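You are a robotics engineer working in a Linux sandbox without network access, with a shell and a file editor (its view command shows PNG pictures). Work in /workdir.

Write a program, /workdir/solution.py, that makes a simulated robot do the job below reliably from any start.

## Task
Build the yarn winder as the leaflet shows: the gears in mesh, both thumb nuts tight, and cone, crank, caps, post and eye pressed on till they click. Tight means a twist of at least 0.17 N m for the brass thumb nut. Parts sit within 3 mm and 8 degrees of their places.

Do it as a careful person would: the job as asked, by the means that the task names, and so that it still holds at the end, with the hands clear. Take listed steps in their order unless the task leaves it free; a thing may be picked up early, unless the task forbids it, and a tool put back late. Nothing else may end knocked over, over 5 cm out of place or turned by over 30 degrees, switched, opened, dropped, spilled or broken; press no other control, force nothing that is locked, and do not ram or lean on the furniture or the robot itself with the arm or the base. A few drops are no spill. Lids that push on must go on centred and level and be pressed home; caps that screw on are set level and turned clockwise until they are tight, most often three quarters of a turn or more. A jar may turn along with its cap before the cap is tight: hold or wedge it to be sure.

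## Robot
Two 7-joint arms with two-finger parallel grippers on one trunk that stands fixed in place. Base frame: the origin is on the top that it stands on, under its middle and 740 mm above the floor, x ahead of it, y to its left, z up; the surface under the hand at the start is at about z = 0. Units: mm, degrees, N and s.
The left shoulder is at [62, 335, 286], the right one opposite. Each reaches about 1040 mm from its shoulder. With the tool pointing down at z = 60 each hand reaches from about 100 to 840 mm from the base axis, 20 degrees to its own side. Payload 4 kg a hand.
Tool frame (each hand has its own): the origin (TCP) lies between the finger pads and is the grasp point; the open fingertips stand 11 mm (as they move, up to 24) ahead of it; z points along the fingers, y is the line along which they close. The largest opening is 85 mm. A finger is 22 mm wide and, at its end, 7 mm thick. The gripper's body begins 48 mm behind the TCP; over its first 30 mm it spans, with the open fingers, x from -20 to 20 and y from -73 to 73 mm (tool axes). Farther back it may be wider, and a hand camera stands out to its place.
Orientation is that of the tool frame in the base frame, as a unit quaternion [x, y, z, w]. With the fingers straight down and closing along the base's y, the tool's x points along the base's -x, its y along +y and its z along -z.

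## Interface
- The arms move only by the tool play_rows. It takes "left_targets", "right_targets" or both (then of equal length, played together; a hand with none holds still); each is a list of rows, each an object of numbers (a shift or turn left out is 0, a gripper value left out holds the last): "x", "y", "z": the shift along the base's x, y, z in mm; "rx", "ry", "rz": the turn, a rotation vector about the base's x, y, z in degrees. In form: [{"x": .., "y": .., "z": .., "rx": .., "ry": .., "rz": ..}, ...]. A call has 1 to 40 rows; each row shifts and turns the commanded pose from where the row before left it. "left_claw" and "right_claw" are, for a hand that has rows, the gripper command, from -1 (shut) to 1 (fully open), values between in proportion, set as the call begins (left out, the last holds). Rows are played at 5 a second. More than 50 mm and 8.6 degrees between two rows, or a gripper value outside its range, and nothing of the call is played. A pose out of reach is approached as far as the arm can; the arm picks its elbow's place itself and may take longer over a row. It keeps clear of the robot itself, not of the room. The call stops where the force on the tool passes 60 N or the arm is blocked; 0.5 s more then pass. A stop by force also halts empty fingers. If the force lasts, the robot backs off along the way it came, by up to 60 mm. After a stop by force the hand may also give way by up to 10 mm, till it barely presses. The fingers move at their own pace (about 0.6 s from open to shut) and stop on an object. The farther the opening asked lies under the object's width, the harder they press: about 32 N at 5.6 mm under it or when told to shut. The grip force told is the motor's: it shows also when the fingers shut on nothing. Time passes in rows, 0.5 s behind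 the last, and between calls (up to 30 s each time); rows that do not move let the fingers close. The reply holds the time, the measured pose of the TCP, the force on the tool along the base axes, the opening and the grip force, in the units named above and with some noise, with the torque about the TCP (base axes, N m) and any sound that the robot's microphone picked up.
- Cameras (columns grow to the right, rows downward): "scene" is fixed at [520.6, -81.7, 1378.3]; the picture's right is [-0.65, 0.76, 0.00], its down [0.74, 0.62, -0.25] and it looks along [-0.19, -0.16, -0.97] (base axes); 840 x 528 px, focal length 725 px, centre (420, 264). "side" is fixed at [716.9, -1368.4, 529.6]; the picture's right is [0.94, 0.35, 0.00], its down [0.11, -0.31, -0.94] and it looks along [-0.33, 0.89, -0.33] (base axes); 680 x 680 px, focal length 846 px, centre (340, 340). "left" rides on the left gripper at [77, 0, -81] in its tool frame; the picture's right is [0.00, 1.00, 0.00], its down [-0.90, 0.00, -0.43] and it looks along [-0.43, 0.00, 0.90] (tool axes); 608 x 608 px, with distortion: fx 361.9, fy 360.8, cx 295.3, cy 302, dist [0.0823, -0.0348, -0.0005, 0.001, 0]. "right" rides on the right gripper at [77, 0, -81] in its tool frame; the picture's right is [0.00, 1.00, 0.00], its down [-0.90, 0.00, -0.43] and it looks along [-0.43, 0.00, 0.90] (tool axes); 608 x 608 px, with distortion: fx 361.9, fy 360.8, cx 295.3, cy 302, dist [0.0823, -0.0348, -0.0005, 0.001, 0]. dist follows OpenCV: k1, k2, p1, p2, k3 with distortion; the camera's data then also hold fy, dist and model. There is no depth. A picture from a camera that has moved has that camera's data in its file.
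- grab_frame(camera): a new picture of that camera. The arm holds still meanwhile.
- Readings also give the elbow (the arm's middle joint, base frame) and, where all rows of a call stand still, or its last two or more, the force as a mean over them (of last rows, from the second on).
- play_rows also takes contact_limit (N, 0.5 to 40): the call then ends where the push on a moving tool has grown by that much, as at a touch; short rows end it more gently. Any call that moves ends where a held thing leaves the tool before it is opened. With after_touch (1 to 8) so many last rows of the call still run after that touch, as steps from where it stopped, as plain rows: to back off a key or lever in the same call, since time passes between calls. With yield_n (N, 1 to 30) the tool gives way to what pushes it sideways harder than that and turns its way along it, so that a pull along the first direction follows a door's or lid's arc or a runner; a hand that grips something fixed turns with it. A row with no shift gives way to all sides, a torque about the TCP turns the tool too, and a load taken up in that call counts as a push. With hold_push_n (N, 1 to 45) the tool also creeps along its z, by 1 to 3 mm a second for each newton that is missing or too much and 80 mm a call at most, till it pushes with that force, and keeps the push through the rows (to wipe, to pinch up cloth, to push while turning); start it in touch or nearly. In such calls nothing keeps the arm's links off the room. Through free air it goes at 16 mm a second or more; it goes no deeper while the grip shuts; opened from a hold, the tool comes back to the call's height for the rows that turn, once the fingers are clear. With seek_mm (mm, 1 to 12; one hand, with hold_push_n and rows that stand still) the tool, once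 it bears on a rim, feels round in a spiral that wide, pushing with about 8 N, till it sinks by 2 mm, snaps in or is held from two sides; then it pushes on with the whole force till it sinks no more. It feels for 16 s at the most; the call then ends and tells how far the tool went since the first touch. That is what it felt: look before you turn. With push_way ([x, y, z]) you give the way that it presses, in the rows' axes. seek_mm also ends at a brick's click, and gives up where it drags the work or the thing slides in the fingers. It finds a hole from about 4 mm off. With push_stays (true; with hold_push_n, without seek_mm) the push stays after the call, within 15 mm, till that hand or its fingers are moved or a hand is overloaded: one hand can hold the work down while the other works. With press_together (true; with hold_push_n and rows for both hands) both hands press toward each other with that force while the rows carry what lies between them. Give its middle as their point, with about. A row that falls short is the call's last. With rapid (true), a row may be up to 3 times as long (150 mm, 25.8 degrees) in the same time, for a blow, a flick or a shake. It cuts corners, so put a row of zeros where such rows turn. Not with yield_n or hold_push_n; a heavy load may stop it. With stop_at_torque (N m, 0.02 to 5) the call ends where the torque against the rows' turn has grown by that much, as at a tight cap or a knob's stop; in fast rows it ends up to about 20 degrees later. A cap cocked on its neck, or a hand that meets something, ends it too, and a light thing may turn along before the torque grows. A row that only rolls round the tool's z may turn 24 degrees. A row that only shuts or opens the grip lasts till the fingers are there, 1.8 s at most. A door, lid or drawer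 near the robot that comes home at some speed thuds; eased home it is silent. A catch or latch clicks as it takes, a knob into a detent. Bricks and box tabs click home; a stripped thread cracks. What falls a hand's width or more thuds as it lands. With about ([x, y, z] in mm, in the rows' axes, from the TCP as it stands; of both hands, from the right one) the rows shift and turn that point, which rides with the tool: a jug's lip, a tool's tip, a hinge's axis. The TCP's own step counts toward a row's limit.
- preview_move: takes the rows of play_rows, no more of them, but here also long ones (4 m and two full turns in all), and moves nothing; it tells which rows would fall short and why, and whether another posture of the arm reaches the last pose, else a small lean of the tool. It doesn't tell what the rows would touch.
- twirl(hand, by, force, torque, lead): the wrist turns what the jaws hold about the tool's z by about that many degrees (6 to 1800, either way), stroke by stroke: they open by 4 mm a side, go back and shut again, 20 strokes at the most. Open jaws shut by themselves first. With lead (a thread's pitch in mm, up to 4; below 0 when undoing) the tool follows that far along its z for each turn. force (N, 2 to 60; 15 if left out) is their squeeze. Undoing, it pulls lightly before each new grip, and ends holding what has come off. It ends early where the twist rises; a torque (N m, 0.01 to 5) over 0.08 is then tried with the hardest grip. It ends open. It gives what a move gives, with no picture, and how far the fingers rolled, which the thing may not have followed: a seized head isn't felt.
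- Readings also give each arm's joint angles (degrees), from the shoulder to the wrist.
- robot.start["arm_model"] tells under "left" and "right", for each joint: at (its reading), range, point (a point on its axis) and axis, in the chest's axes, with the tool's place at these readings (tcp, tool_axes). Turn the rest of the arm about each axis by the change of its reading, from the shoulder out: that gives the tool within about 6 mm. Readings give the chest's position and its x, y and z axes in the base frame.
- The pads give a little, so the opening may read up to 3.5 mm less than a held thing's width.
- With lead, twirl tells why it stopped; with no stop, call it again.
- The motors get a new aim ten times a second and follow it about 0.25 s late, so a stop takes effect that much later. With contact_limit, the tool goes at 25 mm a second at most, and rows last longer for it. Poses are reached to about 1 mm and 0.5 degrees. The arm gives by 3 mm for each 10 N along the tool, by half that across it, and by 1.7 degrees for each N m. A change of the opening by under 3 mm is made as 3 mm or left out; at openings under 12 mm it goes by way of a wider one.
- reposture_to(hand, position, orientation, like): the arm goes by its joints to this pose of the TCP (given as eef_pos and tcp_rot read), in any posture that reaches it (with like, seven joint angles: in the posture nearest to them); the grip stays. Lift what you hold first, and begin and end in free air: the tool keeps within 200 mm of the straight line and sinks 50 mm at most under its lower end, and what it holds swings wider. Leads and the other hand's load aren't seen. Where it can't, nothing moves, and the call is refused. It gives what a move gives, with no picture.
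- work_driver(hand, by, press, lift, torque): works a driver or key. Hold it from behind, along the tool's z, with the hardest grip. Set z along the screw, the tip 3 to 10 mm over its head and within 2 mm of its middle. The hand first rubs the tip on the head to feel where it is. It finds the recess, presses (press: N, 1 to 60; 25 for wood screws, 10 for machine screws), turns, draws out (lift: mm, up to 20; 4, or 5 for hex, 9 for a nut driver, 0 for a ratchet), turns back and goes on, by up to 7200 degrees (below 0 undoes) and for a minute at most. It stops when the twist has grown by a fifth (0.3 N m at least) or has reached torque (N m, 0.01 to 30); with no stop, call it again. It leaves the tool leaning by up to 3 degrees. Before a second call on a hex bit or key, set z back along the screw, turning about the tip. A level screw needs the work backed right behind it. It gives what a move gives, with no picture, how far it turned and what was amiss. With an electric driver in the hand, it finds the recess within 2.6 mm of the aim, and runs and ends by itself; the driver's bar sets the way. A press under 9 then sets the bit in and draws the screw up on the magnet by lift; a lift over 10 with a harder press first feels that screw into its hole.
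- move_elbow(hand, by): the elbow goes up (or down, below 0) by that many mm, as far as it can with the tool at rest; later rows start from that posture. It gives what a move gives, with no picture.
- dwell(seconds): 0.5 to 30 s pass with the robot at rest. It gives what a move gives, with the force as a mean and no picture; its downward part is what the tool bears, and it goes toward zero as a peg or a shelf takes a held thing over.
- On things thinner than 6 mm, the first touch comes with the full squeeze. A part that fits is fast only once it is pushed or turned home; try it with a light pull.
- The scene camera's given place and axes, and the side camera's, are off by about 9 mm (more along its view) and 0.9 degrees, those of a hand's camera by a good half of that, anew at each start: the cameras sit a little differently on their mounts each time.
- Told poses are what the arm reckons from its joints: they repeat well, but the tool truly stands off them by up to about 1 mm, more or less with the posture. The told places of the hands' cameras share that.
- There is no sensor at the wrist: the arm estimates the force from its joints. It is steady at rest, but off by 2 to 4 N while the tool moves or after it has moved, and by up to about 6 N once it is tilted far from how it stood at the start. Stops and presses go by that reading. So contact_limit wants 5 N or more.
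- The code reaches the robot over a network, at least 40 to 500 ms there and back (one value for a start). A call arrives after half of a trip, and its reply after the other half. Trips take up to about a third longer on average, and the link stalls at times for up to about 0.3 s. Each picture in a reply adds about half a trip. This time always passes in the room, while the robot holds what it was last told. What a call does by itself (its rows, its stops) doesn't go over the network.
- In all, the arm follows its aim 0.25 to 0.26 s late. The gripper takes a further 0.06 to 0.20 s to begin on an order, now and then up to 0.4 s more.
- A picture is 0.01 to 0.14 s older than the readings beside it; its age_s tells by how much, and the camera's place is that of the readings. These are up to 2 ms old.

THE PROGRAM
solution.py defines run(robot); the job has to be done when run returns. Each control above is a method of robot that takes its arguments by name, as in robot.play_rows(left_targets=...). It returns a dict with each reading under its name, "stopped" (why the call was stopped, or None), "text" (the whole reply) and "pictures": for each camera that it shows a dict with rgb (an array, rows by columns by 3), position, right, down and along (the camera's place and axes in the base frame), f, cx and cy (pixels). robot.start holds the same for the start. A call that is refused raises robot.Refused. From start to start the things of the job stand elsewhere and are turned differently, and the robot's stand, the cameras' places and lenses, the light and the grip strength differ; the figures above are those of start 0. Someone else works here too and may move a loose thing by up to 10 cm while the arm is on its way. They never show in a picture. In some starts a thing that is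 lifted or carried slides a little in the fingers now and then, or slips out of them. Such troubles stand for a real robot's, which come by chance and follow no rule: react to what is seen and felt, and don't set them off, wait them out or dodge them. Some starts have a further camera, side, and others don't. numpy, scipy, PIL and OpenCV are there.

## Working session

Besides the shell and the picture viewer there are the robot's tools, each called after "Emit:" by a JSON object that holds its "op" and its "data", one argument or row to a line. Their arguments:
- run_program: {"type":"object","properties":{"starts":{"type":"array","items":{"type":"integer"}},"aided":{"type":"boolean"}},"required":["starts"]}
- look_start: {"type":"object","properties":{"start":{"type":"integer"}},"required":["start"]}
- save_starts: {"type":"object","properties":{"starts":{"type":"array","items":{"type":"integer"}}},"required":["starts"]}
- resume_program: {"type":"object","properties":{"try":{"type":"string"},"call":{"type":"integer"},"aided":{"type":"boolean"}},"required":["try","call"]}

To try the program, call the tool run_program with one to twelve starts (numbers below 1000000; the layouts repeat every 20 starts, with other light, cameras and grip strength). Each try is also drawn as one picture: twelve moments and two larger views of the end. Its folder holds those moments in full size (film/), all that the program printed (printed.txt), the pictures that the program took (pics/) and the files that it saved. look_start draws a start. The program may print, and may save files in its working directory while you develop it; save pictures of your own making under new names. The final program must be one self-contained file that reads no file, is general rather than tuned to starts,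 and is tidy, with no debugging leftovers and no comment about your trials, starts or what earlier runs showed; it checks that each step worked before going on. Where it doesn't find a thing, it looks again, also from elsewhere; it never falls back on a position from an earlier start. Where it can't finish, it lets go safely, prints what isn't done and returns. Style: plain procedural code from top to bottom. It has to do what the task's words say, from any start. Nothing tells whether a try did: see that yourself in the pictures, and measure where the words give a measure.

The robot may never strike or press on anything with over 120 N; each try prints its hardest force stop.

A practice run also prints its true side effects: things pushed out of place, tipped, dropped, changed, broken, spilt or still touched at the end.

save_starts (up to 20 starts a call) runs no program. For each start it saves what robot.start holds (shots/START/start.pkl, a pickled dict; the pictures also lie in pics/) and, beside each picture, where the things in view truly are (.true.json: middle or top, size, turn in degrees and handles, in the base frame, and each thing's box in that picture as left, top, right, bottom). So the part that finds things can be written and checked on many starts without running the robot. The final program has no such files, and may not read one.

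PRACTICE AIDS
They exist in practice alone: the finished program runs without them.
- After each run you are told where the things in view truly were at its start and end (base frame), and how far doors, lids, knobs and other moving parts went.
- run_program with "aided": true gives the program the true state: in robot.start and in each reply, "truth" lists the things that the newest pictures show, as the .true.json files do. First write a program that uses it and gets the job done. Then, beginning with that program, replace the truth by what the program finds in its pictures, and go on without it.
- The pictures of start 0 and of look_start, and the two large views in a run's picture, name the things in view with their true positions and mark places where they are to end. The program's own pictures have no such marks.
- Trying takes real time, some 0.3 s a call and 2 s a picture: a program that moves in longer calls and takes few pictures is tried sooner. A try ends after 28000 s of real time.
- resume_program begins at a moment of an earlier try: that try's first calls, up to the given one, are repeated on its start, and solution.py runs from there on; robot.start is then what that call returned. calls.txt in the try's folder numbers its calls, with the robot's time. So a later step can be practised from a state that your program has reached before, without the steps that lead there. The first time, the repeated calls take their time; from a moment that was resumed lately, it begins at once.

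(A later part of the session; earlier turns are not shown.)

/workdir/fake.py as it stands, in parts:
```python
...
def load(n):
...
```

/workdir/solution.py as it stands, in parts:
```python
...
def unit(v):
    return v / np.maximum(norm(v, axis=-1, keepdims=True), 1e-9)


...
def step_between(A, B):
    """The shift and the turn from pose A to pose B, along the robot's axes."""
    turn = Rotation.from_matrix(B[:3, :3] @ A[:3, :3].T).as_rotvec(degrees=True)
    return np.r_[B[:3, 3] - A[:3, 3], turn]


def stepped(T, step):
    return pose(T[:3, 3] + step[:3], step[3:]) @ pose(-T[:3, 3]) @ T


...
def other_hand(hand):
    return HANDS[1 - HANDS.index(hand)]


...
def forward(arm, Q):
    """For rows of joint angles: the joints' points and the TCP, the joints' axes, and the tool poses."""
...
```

```bash
cd /workdir && cat > ik.py <<'E'
exec(open('solution.py').read().split('import time as _time')[0])
import pickle,glob,sys
np.set_printoptions(precision=1,suppress=True,linewidth=200)
def moves(d):
    f=open(d+'/moves.pkl','rb'); M=[]
    while True:
        try: M.append(pickle.load(f))
        except EOFError: return M
def jac(arm,q):
    p,a,T=forward(arm,q[None]); p,a=p[0],a[0]
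    return np.c_[np.cross(a,p[7]-p[:7])/1000,a].T,T[0],p
def swivel(arm,q):
    p=forward(arm,q[None])[0][0]; s,e,w=p[1],p[3],p[5]; ah=unit(w-s); up=unit(np.array([0,0,1])-ah*ah[2]); v=e-s
    return np.degrees(np.arctan2(v@np.cross(ah,up),v@up))
def simulate(arm,q,rows,W=np.ones(7),null=None,sub=3):
    T=forward(arm,q[None])[2][0]; q=q.copy()
    for r in rows:
        st=np.array([r[k] for k in ('x','y','z','rx','ry','rz')])
        for i in range(sub):
            T=stepped(T,st/sub)
            for it in range(2):
                J,N,_=jac(arm,q); e=step_between(N,T); e=np.r_[e[:3]/1000,np.radians(e[3:])]
                P=(J/W).T@inv(J/W@J.T+1e-5*np.eye(6)); q+=np.degrees(P@e)
                if null and not it: q+=(np.eye(7)-P@J)@null(arm,q)/sub
    return q
def samples(runs):
    for d in runs:
        M=moves(d); arms=pickle.load(open(glob.glob(d+'/state_*')[0],'rb'))['arms']
        for a,b in zip(M,M[1:]):
            if b[0]=='play_rows' and not b[3]:
                h='left' if 'left_targets' in b[1] else 'right'
                yield d,h,arms[h],a[2][h][0],b[1][h+'_targets'],b[2][h][0],b[2][h][1],b[4]-a[4],a[2][other_hand(h)][0]
if __name__=='__main__':
    for d,h,arm,q0,rows,q1,T,dt,_ in list(samples(['runs/031_start'+sys.argv[1]]))[int(sys.argv[2]):int(sys.argv[3])]:
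        q=simulate(arm,q0,rows)
        print(h[0],len(rows),'%.1f'%dt,T[:3,3].round(),q1.round(),'sw %.0f->%.0f model %.0f'%(swivel(arm,q0),swivel(arm,q1),swivel(arm,q)),(q1-q).round())
E
python3 ik.py 3 0 90
```

```text
r 25 6.3 [405. -97. 135.] [ 15.  44. -32.  86.  18.  76. -20.] sw 54->23 model 24 [ 0. -0.  1.  0. -1. -0.  0.]
r 18 7.5 [ 387. -116.  135.] [-10.  43. -68. 110.  47.  60.  71.] sw 23->43 model 42 [-0.  0. -1. -0.  0.  0. -0.]
r 36 11.8 [374. -24. 135.] [  58.   42.    6.   84.   11.   74. -147.] sw 43->-4 model -4 [-0. -0. -0.  0. -0. -0.  0.]
r 31 11.6 [ 135. -753.  340.] [-62.  16.  26.  82.  -7.  83.   7.] sw -4->-9 model -8 [ 1. -0.  2.  0. -1. -0.  0.]
l 40 9.3 [446. -68. 134.] [ 19.  54. -33.  67.   2.  73. 108.] sw 12->-27 model -26 [-1.  0. -1. -0.  1.  0. -1.]
l 23 8.1 [393. -97. 135.] [ 48.  50.   8.  64. -20.  82. -36.] sw -27->5 model 5 [-0. -0. -0.  0. -0.  0.  0.]
l 13 6.4 [335. -28. 135.] [ 43.  21.  -8. 126. -10.   8.  19.] sw 5->-4 model -4 [ 1. -0.  0.  0.  1. -0. -1.]
l 14 34.4 [364. 258. 256.] [ 32. -12.   8. 133.  19.  37. -37.] sw -4->-2 model -1 [ 2. -0.  2.  0.  1. -0. -1.]
r 16 19.1 [ 364. -465.  256.] [-38.  -6.   1. 129. -24.  40.  54.] sw -9->-0 model 0 [-1.  0. -1. -0. -0.  0. -0.]
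l 4 8.3 [477. 136. 276.] [ 33.   4.  -4. 123.  49.  25. -64.] sw -2->-0 model -0 [-1.  0. -1. -0. -0.  1.  0.]
l 4 1.6 [485. -33. 257.] [ 46.  16.  -2. 116.  74.  15. -87.] sw -0->-1 model -1 [ 1.  0.  0.  0.  1.  0. -1.]
l 4 2.4 [484. -40. 176.] [  37.   27.  -15.  122.  122.   23. -134.] sw -1->-8 model -4 [-6.  1. -8. -0. -3.  2.  5.]
l 3 1.4 [483. -41. 116.] [  31.   38.  -24.  124.  134.   35. -143.] sw -8->-15 model -13 [-2.  1. -3. -0. -2.  2.  3.]
l 4 3.2 [540.  -5. 164.] [  38.   32.  -11.  116.  107.   28. -130.] sw -15->-7 model -8 [ 2. -0.  3. -0.  0. -2. -1.]
l 4 1.8 [553.  70. 152.] [  25.   36.  -24.  102.   63.   46. -104.] sw -7->-15 model -10 [-6.  1. -8.  0.  5.  4. -3.]
l 4 1.6 [480.  42. 150.] [ 15.  40. -36.  88.  30.  61. -89.] sw -15->-24 model -25 [ 1. -0.  1. -0. -0.  0.  0.]
l 4 1.6 [470.  31. 115.] [ 14.  44. -37.  89.  30.  58. -90.] sw -24->-26 model -25 [-1.  0. -1. -0.  0.  0. -0.]
r 4 2.5 [ 296. -494.  256.] [-45.  -5.   5. 123. -16.  56.  29.] sw -0->0 model 0 [ 0. -0.  0.  0.  0.  0. -0.]
r 4 1.8 [ 220. -507.  256.] [-51.  -2.  10. 120. -11.  68.   8.] sw 0->1 model 0 [ 1. -0.  0.  0. -0. -0.  0.]
r 4 1.6 [ 148. -503.  256.] [-57.   1.  16. 119.  -6.  78. -10.] sw 1->-0 model -0 [ 0. -0.  1.  0. -0. -0.  0.]
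r 4 1.7 [ 137. -501.  176.] [-59.  11.  18. 128.  -9.  62.  -7.] sw -0->-4 model -3 [ 0.  1.  0. -0. -0.  0.  1.]
r 3 1.5 [ 138. -502.  116.] [-62.  19.  15. 133. -12.  49.  -3.] sw -4->-5 model -6 [-2. -0. -2. -0.  1. -0. -1.]
l 4 3.5 [470.  32. 272.] [ 13.  34. -42.  74.  23.  80. -83.] sw -26->-26 model -26 [-0. -0. -0.  0.  0. -0. -0.]
l 4 1.6 [491.  70. 341.] [  9.  32. -43.  64.  21.  91. -79.] sw -26->-27 model -27 [ 0.  0. -0.  0.  0. -0. -1.]
l 4 1.7 [542. 233. 342.] [-11.  30. -40.  67.  18.  89. -66.] sw -27->-24 model -24 [-0.  0.  0. -0. -1.  0.  1.]
l 4 2.3 [534. 398. 342.] [-30.  27. -38.  70.  16.  88. -54.] sw -24->-21 model -21 [ 1. -0.  1.  0.  0. -0. -0.]
l 4 1.6 [472. 548. 344.] [-50.  25. -35.  73.  14.  86. -41.] sw -21->-18 model -18 [-0. -0. -0. -0. -0.  0.  0.]
l 4 1.8 [365. 664. 342.] [-68.  22. -31.  76.  11.  85. -28.] sw -18->-15 model -15 [-0.  0. -0. -0.  0.  0.  0.]
l 4 2.4 [231. 735. 341.] [-85.  20. -26.  78.   8.  84. -15.] sw -15->-11 model -11 [ 0.  0.  0. -0.  0. -0. -0.]
l 4 1.6 [135. 754. 340.] [-95.  18. -21.  81.   6.  83.  -6.] sw -11->-8 model -9 [ 1. -0.  2.  0. -1. -0.  0.]
r 4 2.1 [ 154. -506.  166.] [-59.  13.  14. 127.  -9.  61.  -4.] sw -5->-3 model -3 [ 1.  0.  0. -0.  0.  0. -1.]
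r 4 1.6 [ 222. -508.  166.] [-53.  18.   5. 119.  -9.  64.  12.] sw -3->-1 model -1 [ 0.  0.  0. -0. -0.  0.  0.]
r 4 1.6 [ 294. -484.  166.] [-47.  24.  -4. 111.  -8.  67.  27.] sw -1->3 model 3 [ 0.  0.  0. -0. -0.  0.  0.]
r 4 1.7 [ 362. -434.  166.] [-42.  30. -16. 104.  -7.  70.  40.] sw 3->9 model 8 [-1.  0. -1.  0.  0. -0. -1.]
r 4 1.6 [ 417. -359.  166.] [-35.  36. -25.  96.  -4.  73.  54.] sw 9->16 model 16 [ 0. -0.  0. -0. -0.  0.  0.]
r 4 1.8 [ 451. -265.  166.] [-27.  43. -34.  89.  -2.  75.  68.] sw 16->24 model 24 [ 0. -0.  0.  0. -0. -0. -0.]
r 4 1.6 [ 460. -163.  166.] [-18.  51. -43.  81.   1.  78.  82.] sw 24->33 model 34 [ 0.  0.  0. -0. -0.  0.  0.]
r 4 1.6 [442. -59. 166.] [ -8.  58. -51.  74.   4.  80.  98.] sw 33->43 model 43 [-0. -0.  0.  0. -0. -0.  0.]
r 4 1.6 [419.   5. 166.] [ -2.  63. -56.  70.   6.  82. 107.] sw 43->49 model 49 [ 0. -0.  0. -0.  0. -0. -0.]
r 4 2.5 [419.   4. 256.] [ -1.  57. -58.  64.   2.  91. 104.] sw 49->49 model 49 [-0. -0. -0.  0. -0. -0.  0.]
r 4 1.7 [451.  38. 256.] [ 15.  50. -52.  57.  20.  92. 106.] sw 49->42 model 42 [ 0. -0.  0.  0. -0.  0.  0.]
r 4 1.7 [500.  98. 256.] [ 30.  47. -45.  56.  39.  84. 108.] sw 42->36 model 36 [ 0.  0.  1. -1. -0.  0.  0.]
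r 3 1.4 [514. 134. 256.] [ 34.  47. -44.  59.  49.  78. 106.] sw 36->34 model 33 [-1.  0. -2.  0.  1.  0. -0.]
r 4 3.2 [458.  70. 257.] [ 19.  42. -49.  69.  29.  76.  92.] sw 34->35 model 35 [ 0. -0.  0.  0. -0. -0.  0.]
r 4 1.6 [417.  36. 256.] [  5.  38. -52.  80.  11.  68.  77.] sw 35->33 model 33 [ 0. -0.  0. -0.  0.  0. -0.]
r 4 1.6 [409.  30. 256.] [  0.  37. -52.  85.   5.  64.  73.] sw 33->33 model 33 [ 0.  0.  0. -0. -0.  0.  0.]
r 1 1.0 [409.  30. 256.] [  0.  37. -52.  85.   5.  64.  73.] sw 33->33 model 33 [ 0. -0.  0.  0. -0. -0. -0.]
r 4 2.8 [452.  27. 256.] [ 11.  38. -39.  73.   5.  73.  46.] sw 33->26 model 26 [-0. -0.  0.  0. -0. -0. -0.]
r 4 1.6 [494.  25. 255.] [ 21.  40. -27.  63.   7.  80.  17.] sw 26->20 model 20 [ 0.  0.  0. -0. -0.  0.  0.]
r 4 1.6 [526.  32. 255.] [ 31.  42. -15.  55.  10.  84. -14.] sw 20->12 model 12 [ 0. -0.  0.  0. -0. -0.  0.]
r 4 1.7 [526.  31. 166.] [ 31.  46. -14.  66.  11.  70. -15.] sw 12->12 model 12 [ 0. -0.  0. -0.  0.  0.  0.]
r 1 1.0 [526.  32. 166.] [ 31.  46. -14.  66.  11.  70. -15.] sw 12->12 model 12 [ 0. -0.  0.  0.  0. -0.  0.]
r 4 2.7 [529.  26. 166.] [ 30.  45. -18.  67.  17.  70.  -3.] sw 12->14 model 13 [-1.  0. -1. -0.  1.  0. -0.]
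r 4 1.8 [535.  16. 166.] [ 29.  45. -23.  70.  26.  68.  23.] sw 14->17 model 18 [ 0. -0.  0. -0. -0. -0. -0.]
r 4 1.6 [541.   4. 166.] [ 28.  45. -27.  73.  35.  68.  48.] sw 17->20 model 21 [ 0. -0.  0. -0. -0. -0. -0.]
r 4 1.6 [548.  -6. 166.] [ 26.  44. -31.  77.  44.  67.  74.] sw 20->23 model 23 [ 0. -0.  0.  0. -0. -0.  0.]
r 2 1.2 [550.  -8. 166.] [ 26.  44. -32.  78.  46.  67.  80.] sw 23->24 model 24 [-0. -0. -0. -0. -0. -0.  0.]
r 4 2.8 [549.  -7. 256.] [ 26.  40. -35.  69.  43.  78.  87.] sw 24->25 model 24 [-0.  0. -1.  0.  1.  1. -1.]
r 4 1.8 [388. -69. 268.] [ 32.  25. -32.  90.  32.  82.  49.] sw 25->15 model 16 [-0. -0.  1.  0. -1. -1.  0.]
r 4 1.6 [ 260. -153.  268.] [ 32.  11. -29. 108.  17.  81.  21.] sw 15->7 model 7 [ 1.  0.  0. -0.  0.  0. -1.]
r 4 1.6 [ 152. -219.  256.] [ 27.  -2. -26. 123.   2.  80.   7.] sw 7->-2 model -2 [-0. -0. -0.  0. -0.  0.  0.]
r 1 1.0 [ 152. -218.  256.] [ 27.  -2. -26. 122.   2.  80.   7.] sw -2->-2 model -2 [ 0.  0. -0. -0.  0.  0.  0.]
r 4 3.1 [ 214. -160.  261.] [ 26.   5. -23. 113.   2.  77. -22.] sw -2->3 model 3 [-0.  0. -0. -0.  0.  0. -0.]
r 4 1.7 [ 284. -111.  262.] [ 28.  12. -19. 104.   2.  74. -51.] sw 3->5 model 5 [ 0. -0. -0.  0.  0. -0. -0.]
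r 4 1.6 [361. -71. 260.] [ 31.  18. -12.  94.   3.  72. -80.] sw 5->5 model 5 [ 0.  0.  0. -0.  0.  0. -0.]
r 4 1.6 [420. -48. 256.] [  34.   23.   -6.   87.    3.   70. -101.] sw 5->3 model 3 [ 0. -0.  0.  0.  0. -0. -0.]
r 2 1.2 [419. -48. 256.] [  34.   23.   -6.   88.    3.   70. -101.] sw 3->3 model 3 [-0. -0. -0.  0. -0. -0.  0.]
r 4 3.0 [ 384. -202.  256.] [ 20.   9.  -2. 107.   0.  64. -82.] sw 3->1 model 1 [ 0.  0.  0.  0. -0.  0.  0.]
r 2 1.2 [ 379. -221.  256.] [ 18.   8.  -1. 108.   0.  64. -79.] sw 1->0 model 0 [ 0.  0. -0.  0.  0. -0. -0.]
r 4 2.7 [ 335. -247.  256.] [ 15.   4.  -1. 112.  -0.  68. -61.] sw 0->0 model 0 [-0. -0. -0.  0.  0. -0.  0.]
r 4 1.9 [ 242. -287.  256.] [ 11.  -2.   0. 120.  -2.  76. -26.] sw 0->-0 model -0 [-0.  0. -0. -0.  0.  0. -0.]
r 4 1.6 [ 189. -300.  256.] [ 10.  -5.   3. 125.  -2.  80.  -6.] sw -0->0 model 0 [ 0. -0. -0. -0.  0.  0. -0.]
```

```bash
cd /workdir && ls && wc -l src/*.py dev/*.py && ls runs | tail -30
```

```text
cal3.pkl
cal3b.pkl
crop.py
dev
ed.py
fake.py
ik.py
mk.py
mo.py
mont.py
off.py
p1.py
p2.py
p3.py
p4.py
p5.py
pics
pr.sh
reg.py
rs.py
runs
shots
sm.py
smp.py
solution.py
src
st.py
start0
t1.py
t10.py
t11.py
t12.py
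t13.py
t14.py
t15.py
t16.py
t17.py
t18.py
t19.py
t2.py
t20.py
t21.py
t22.py
t23.py
t24.py
t3.py
t30.py
t31.py
t32.py
t33.py
t4.py
t40.py
t41.py
t5.py
t50.py
t51.py
t52.py
t53.py
t54.py
t55.py
t56.py
t57.py
t58.py
t6.py
t60.py
t61.py
t62.py
t63.py
t64.py
t65.py
t7.py
t8.py
t9.py
v
    90 src/a_head.py
   139 src/b_shapes.py
   192 src/c_vision.py
   207 src/d_arms.py
   293 src/e_motion.py
   150 src/f_find.py
   328 src/f_parts.py
   240 src/f_refind.py
   298 src/g_plan.py
   139 src/h_handle.py
   345 src/i_build.py
    20 dev/chaos.py
    28 dev/chaos2.py
    43 dev/debug.py
    60 dev/drops.py
    30 dev/exp1.py
    32 dev/exp2.py
    52 dev/exp3.py
    25 dev/exp4.py
    50 dev/kin0.py
    19 dev/probe_arm.py
    67 dev/shapes_dev.py
    12 dev/state.py
    19 dev/survey.py
   110 dev/vis0.py
    48 dev/x0.py
     7 dev/xlib.py
  3043 total
025_start2
025_start7
026_start45
026_start47
026_start48
026_start50
027_start41
027_start42
027_start46
027_start58
028_start44
028_start49
028_start51
028_start53
029_start57
029_start64
029_start66
029_start71
030_start104
030_start109
030_start112
030_start114
030_start115
030_start116
030_start117
030_start118
031_start117
031_start118
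031_start19
031_start3
```

```bash
cd /workdir && cat src/a_head.py src/d_arms.py
```

```text
"""Builds the yarn winder of the leaflet with two arms and their hand cameras.

Lengths are in mm and angles in degrees. A pose is a 4 x 4 matrix in the robot's frame.
The frame of a part has its origin in the middle of its underside and z up, as it is built in.
The frame of the winder's base has x from the post to the crank and y toward the leaflet.
"""
import functools
import itertools
from types import SimpleNamespace as Record

import cv2
import numpy as np
from numpy.linalg import inv, norm
from scipy.ndimage import gaussian_filter
from scipy.spatial.distance import cdist
from scipy.spatial.transform import Rotation

HANDS = ("left", "right")
world = Record()


class Setback(Exception):
    """Something did not go as planned; the step is looked at anew."""


class DeadEnd(Exception):
    """The job can't be finished."""


# ---------------------------------------------------------------- geometry

def pose(shift=(0, 0, 0), turn=(0, 0, 0)):
    T = np.eye(4)
    T[:3, :3] = cv2.Rodrigues(np.radians(np.array(turn, float)))[0]
    T[:3, 3] = shift
    return T


def spin(angle):
    return pose(turn=(0, 0, angle))


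def raised(T, height):
    return pose((0, 0, height)) @ T


def backed(T, distance):
    return T @ pose((0, 0, -distance))


def apply(T, points):
    return np.asarray(points, float) @ T[:3, :3].T + T[:3, 3]


def unit(v):
    return v / np.maximum(norm(v, axis=-1, keepdims=True), 1e-9)


def wrap(angle, period=360):
    return (angle + period / 2) % period - period / 2


def heading(v):
    return np.degrees(np.arctan2(v[1], v[0]))


def lean(T):
    return np.degrees(np.arccos(np.clip(T[2, 2], -1, 1)))


def step_between(A, B):
    """The shift and the turn from pose A to pose B, along the robot's axes."""
    turn = Rotation.from_matrix(B[:3, :3] @ A[:3, :3].T).as_rotvec(degrees=True)
    return np.r_[B[:3, 3] - A[:3, 3], turn]


def stepped(T, step):
    return pose(T[:3, 3] + step[:3], step[3:]) @ pose(-T[:3, 3]) @ T


def line(A, B, shift=20.0, turn=6.0):
    """Evenly spaced poses after A, up to B."""
    step = step_between(A, B)
    count = int(max(norm(step[:3]) / shift, norm(step[3:]) / turn)) + 1
    return [stepped(A, step * (i + 1) / count) for i in range(count)]


def pointing(point, yaw, tilt=0):
    """A tool pose with the fingers down. At a tilt below zero the camera is on the upper side."""
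    return pose(point) @ spin(yaw) @ pose(turn=(0, 180 - tilt, 0))
# ---------------------------------------------------------------- the arms and their room

def tool(hand):
    turn = Rotation.from_quat(world.now[hand + "_tcp_rot"]).as_rotvec(degrees=True)
    return pose(world.now[hand + "_eef_pos"], turn)


def joints(hand):
    return np.array(world.now[hand + "_joint angles"], float)


def opening(hand):
    return world.now[hand + "_gripper_width"]


def other_hand(hand):
    return HANDS[1 - HANDS.index(hand)]


def read_arm(start, hand):
    model, chest = start["arm_model"][hand], np.array(start["chest position"])
    arm = Record(at=np.array(model["at"]), limits=np.array(model["range"]), points=np.array(model["point"]) + chest,
                 axes=unit(np.array(model["axis"])), tcp=np.array(model["tcp"]) + chest,
                 tool_axes=np.array(model["tool_axes"]).T)
    arm.crosses = [np.cross(np.eye(3), axis) for axis in arm.axes]
    points, axes, tools = forward(arm, np.zeros((1, 7)))
    arm.signs = np.sign(np.where(np.arange(7) % 2, axes[0, :, 1], axes[0, :, 2]))
    arm.stretched = tools[0, :3, :3]
    arm.lengths = np.diff(points[0, [1, 3, 5, 7], 2])
    arm.shoulder = np.r_[points[0, 0, :2], points[0, 1, 2]]
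    return arm


def forward(arm, Q):
    """For rows of joint angles: the joints' points and the TCP, the joints' axes, and the tool poses."""
    R, shift = np.tile(np.eye(3), (len(Q), 1, 1)), np.zeros((len(Q), 3))
    angles = np.radians(Q - arm.at)[:, :, None, None]
    points, axes = [], []
    for i in range(7):
        points.append(R @ arm.points[i] + shift)
        axes.append(R @ arm.axes[i])
        K = arm.crosses[i]
        R = R @ (np.eye(3) + np.sin(angles[:, i]) * K + (1 - np.cos(angles[:, i])) * (K @ K))
        shift = points[-1] - R @ arm.points[i]
    points.append(R @ arm.tcp + shift)
    tools = np.tile(np.eye(4), (len(Q), 1, 1))
    tools[:, :3, :3], tools[:, :3, 3] = R @ arm.tool_axes, points[-1]
    return np.stack(points, axis=1), np.stack(axes, axis=1), tools


def converge(arm, Q, T):
    """Corrects joint angles till they give pose T; also tells which of them do."""
    for _ in range(5):
        points, axes, tools = forward(arm, Q)
        turn = Rotation.from_matrix(T[:3, :3] @ tools[:, :3, :3].transpose(0, 2, 1)).as_rotvec()
        miss = np.c_[T[:3, 3] - points[:, 7], 300 * turn]
        J = np.concatenate([np.cross(axes, points[:, 7:] - points[:, :7]), 300 * axes], axis=2)
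        Q = Q + np.degrees(J @ np.linalg.solve(J.transpose(0, 2, 1) @ J + 100 * np.eye(6), miss[..., None]))[..., 0]
    return wrap(Q), norm(miss, axis=1) < 2


def ball_joint(R, flipped):
    angles = np.degrees(np.c_[np.arctan2(R[:, 1, 2], R[:, 0, 2]), np.arccos(np.clip(R[:, 2, 2], -1, 1)),
                              np.arctan2(R[:, 2, 1], -R[:, 2, 0])])
    return angles * (1, -1, 1) + (180, 0, 180) if flipped else angles


def joint_room(arm, Q):
    return np.minimum(Q - arm.limits[:, 0], arm.limits[:, 1] - Q)


def strain(arm, Q):
    """How awkward postures are: near a joint's limit, stretched out, or twisted."""
    room = joint_room(arm, Q)
    twists = np.maximum(40 - room[:, ::2], 0).sum(axis=1) + 0.15 * np.abs(Q[:, [2, 4]]).sum(axis=1)
    return twists + 2 * np.maximum(15 - room[:, 1::2], 0).sum(axis=1) + np.maximum(35 - Q[:, 3], 0)


def postures(hand, T):
    """The postures with the elbow up that give tool pose T, the easiest first."""
    arm = world.arms[hand]
    upper, lower, wrist = arm.lengths
    span = T[:3, 3] - T[:3, 2] * wrist - arm.shoulder
    length = norm(span)
    if not 230 < length < upper + lower - 8 or abs(heading(span)) > 165:
        return np.zeros((0, 7))
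    ahead = span / length
    up = unit(np.array([0, 0, 1]) - ahead * ahead[2])
    along = (upper ** 2 - lower ** 2 + length ** 2) / (2 * length)
    swing = np.radians([1, -20, 20, -40, 40])[:, None]
    elbow = along * ahead + np.sqrt(upper ** 2 - along ** 2) * (np.cos(swing) * up + np.sin(swing) * np.cross(ahead, up))
    hinge = unit(np.cross(elbow, span - elbow))
    first, second = (np.stack([np.cross(hinge, z), hinge, z], axis=2) for z in (unit(elbow), unit(span - elbow)))
    bend = np.degrees(np.arccos(np.sum(first[:, :, 2] * second[:, :, 2], axis=1)))
    last = second.transpose(0, 2, 1) @ T[:3, :3] @ arm.stretched.T
    Q = np.vstack([np.c_[ball_joint(first, i), bend, ball_joint(last, j)] for i in (0, 1) for j in (0, 1)])
    Q, exact = converge(arm, Q * arm.signs, T)
    wound_up = np.abs(Q[:, [0, 2]] @ arm.signs[[0, 2]] - heading(span)) > 180
    Q = Q[exact & ~wound_up & (joint_room(arm, Q).min(axis=1) > 3)]
    return Q[np.argsort(strain(arm, Q))]


def fingertip(width):
    """How far the fingertips stand ahead of the TCP at an opening."""
    return np.sqrt(57.5 ** 2 - (max(width, 11) / 2 - 5.5) ** 2) - 33


def box(x, y, z, rounding=0.0):
    """A box between bounds, with its edges along z rounded: middle, half sizes and rounding."""
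    bounds = np.array([x, y, z], float)
    return np.r_[bounds.mean(axis=1), np.abs(bounds[:, 1] - bounds[:, 0]) / 2, rounding]


def finger_boxes(width):
    tip = fingertip(width)
    layers = ((11, 7.5, tip - 9, tip), (11, 13, tip - 38, tip - 7), (14, 22, tip - 38, tip - 23), (14, 33, -58, tip - 34))
    return [box((-x, x), (side * width / 2, side * (width / 2 + thick)), (low, high))
            for side in (-1, 1) for x, thick, low, high in layers]


@functools.cache
def hand_boxes(width):
    links = 62 + width * 11 / 85
    return np.array(finger_boxes(width) + [
        box((-20, 20), (-links, links), (-90, -48)), box((-38, 38), (-45, 45), (-100, -70), 36),
        box((-40, 40), (-40, 40), (-240, -95), 40), box((-52, 52), (-52, 52), (-360, -230), 52),
        box((-56, -30), (-19, 19), (-128, -79)), box((63, 100), (-19, 19), (-122, -78)),
        box((35, 70), (-10, 10), (-130, -100)), box((0, 82), (-46, 46), (-175, -128), 20)])


@functools.cache
def part_boxes(kind):
    corners = SHAPES[kind].corners
    low, high = corners.min(axis=0), corners.max(axis=0)
    round_part = norm(corners[:, :2], axis=1).max() < 1.1 * high[0]
    return np.array([box(*zip(low, high), high[0] * round_part)])


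def lowest(boxes, T, normal):
    """The least extent of boxes at pose T along a direction."""
    n = normal @ T[:3, :3]
    half = boxes[:, 3:6] - boxes[:, 6:] * (1, 1, 0)
    return np.min(boxes[:, :3] @ n - half @ np.abs(n) - boxes[:, 6] * norm(n[:2])) + normal @ T[:3, 3]


def clearance(boxes, T, cloud):
    """The distance, up to 30, from boxes at pose T to a cloud of points and to the wall."""
    low, high = (boxes[:, :3] - boxes[:, 3:6]).min(axis=0), (boxes[:, :3] + boxes[:, 3:6]).max(axis=0)
    for i in (1, 0, 2):
        along = cloud @ T[:3, i] - T[:3, 3] @ T[:3, i]
        cloud = cloud[(along > low[i] - 30) & (along < high[i] + 30)]
    local = (cloud - T[:3, 3]) @ T[:3, :3]
    outside = np.maximum(np.abs(local[:, None] - boxes[:, :3]) - boxes[:, 3:6] + boxes[:, 6:] * (1, 1, 0), 0)
    distance = np.hypot(np.maximum(np.hypot(outside[..., 0], outside[..., 1]) - boxes[:, 6], 0), outside[..., 2])
    return min(distance.min(initial=30), lowest(boxes, T, world.wall[:3]) + world.wall[3])


def above_table(boxes, T):
    return lowest(boxes, T, np.array([0, 0, 1.0]))


def obstacles(*ignored):
    return np.vstack([apply(thing.T, SHAPES[thing.kind].cloud) for thing in all_but(*ignored) if not thing.hand])


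def add_thing(kind, T):
    world.things.append(Record(kind=kind, T=T, hand=None))
    return world.things[-1]


def note_room():
    """Keeps what stands tall, for the arms' links to stay off."""
    cloud = obstacles()
    world.tall, world.postures = cloud[cloud[:, 2] > 85][::3], {}


def links(hand, q):
    """Points along the arm from the shoulder to the fingers."""
    points = forward(world.arms[hand], q[None])[0][0, [1, 3, 5, 7]]
    return np.vstack([np.linspace(a, b, 6) for a, b in zip(points, points[1:])])


def off_wall(points):
    return np.min(points @ world.wall[:3]) + world.wall[3]


def link_room(hand, q):
    """How much more room than they need the arm's links have, from the wall and from what stands tall."""
    points = links(hand, q)[3:13]
    return min(off_wall(points) - 70, cdist(points, world.tall).min() - 58)


def is_cut_off(hand, T):
    """Whether pose T lies on the far side of a shoulder that stands too near the wall for the hand to pass."""
    shoulder, along = world.arms[hand].shoulder, np.cross(world.wall[:3], (0, 0, 1))
    return off_wall(shoulder) < 350 and ((T[:3, 3] - shoulder) @ along) * (shoulder @ along) > 0


def easiest_posture(hand, T):
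    """The easiest posture for pose T; None if there is none or it has no room."""
    key = (hand, (T * (50, 50, 50, 0.5)).round().astype(int).tobytes())
    if key not in world.postures:
        easiest = [] if is_cut_off(hand, T) else postures(hand, T)[:1]
        world.postures[key] = next((q for q in easiest if link_room(hand, q) > 0), None)
    return world.postures[key]
```

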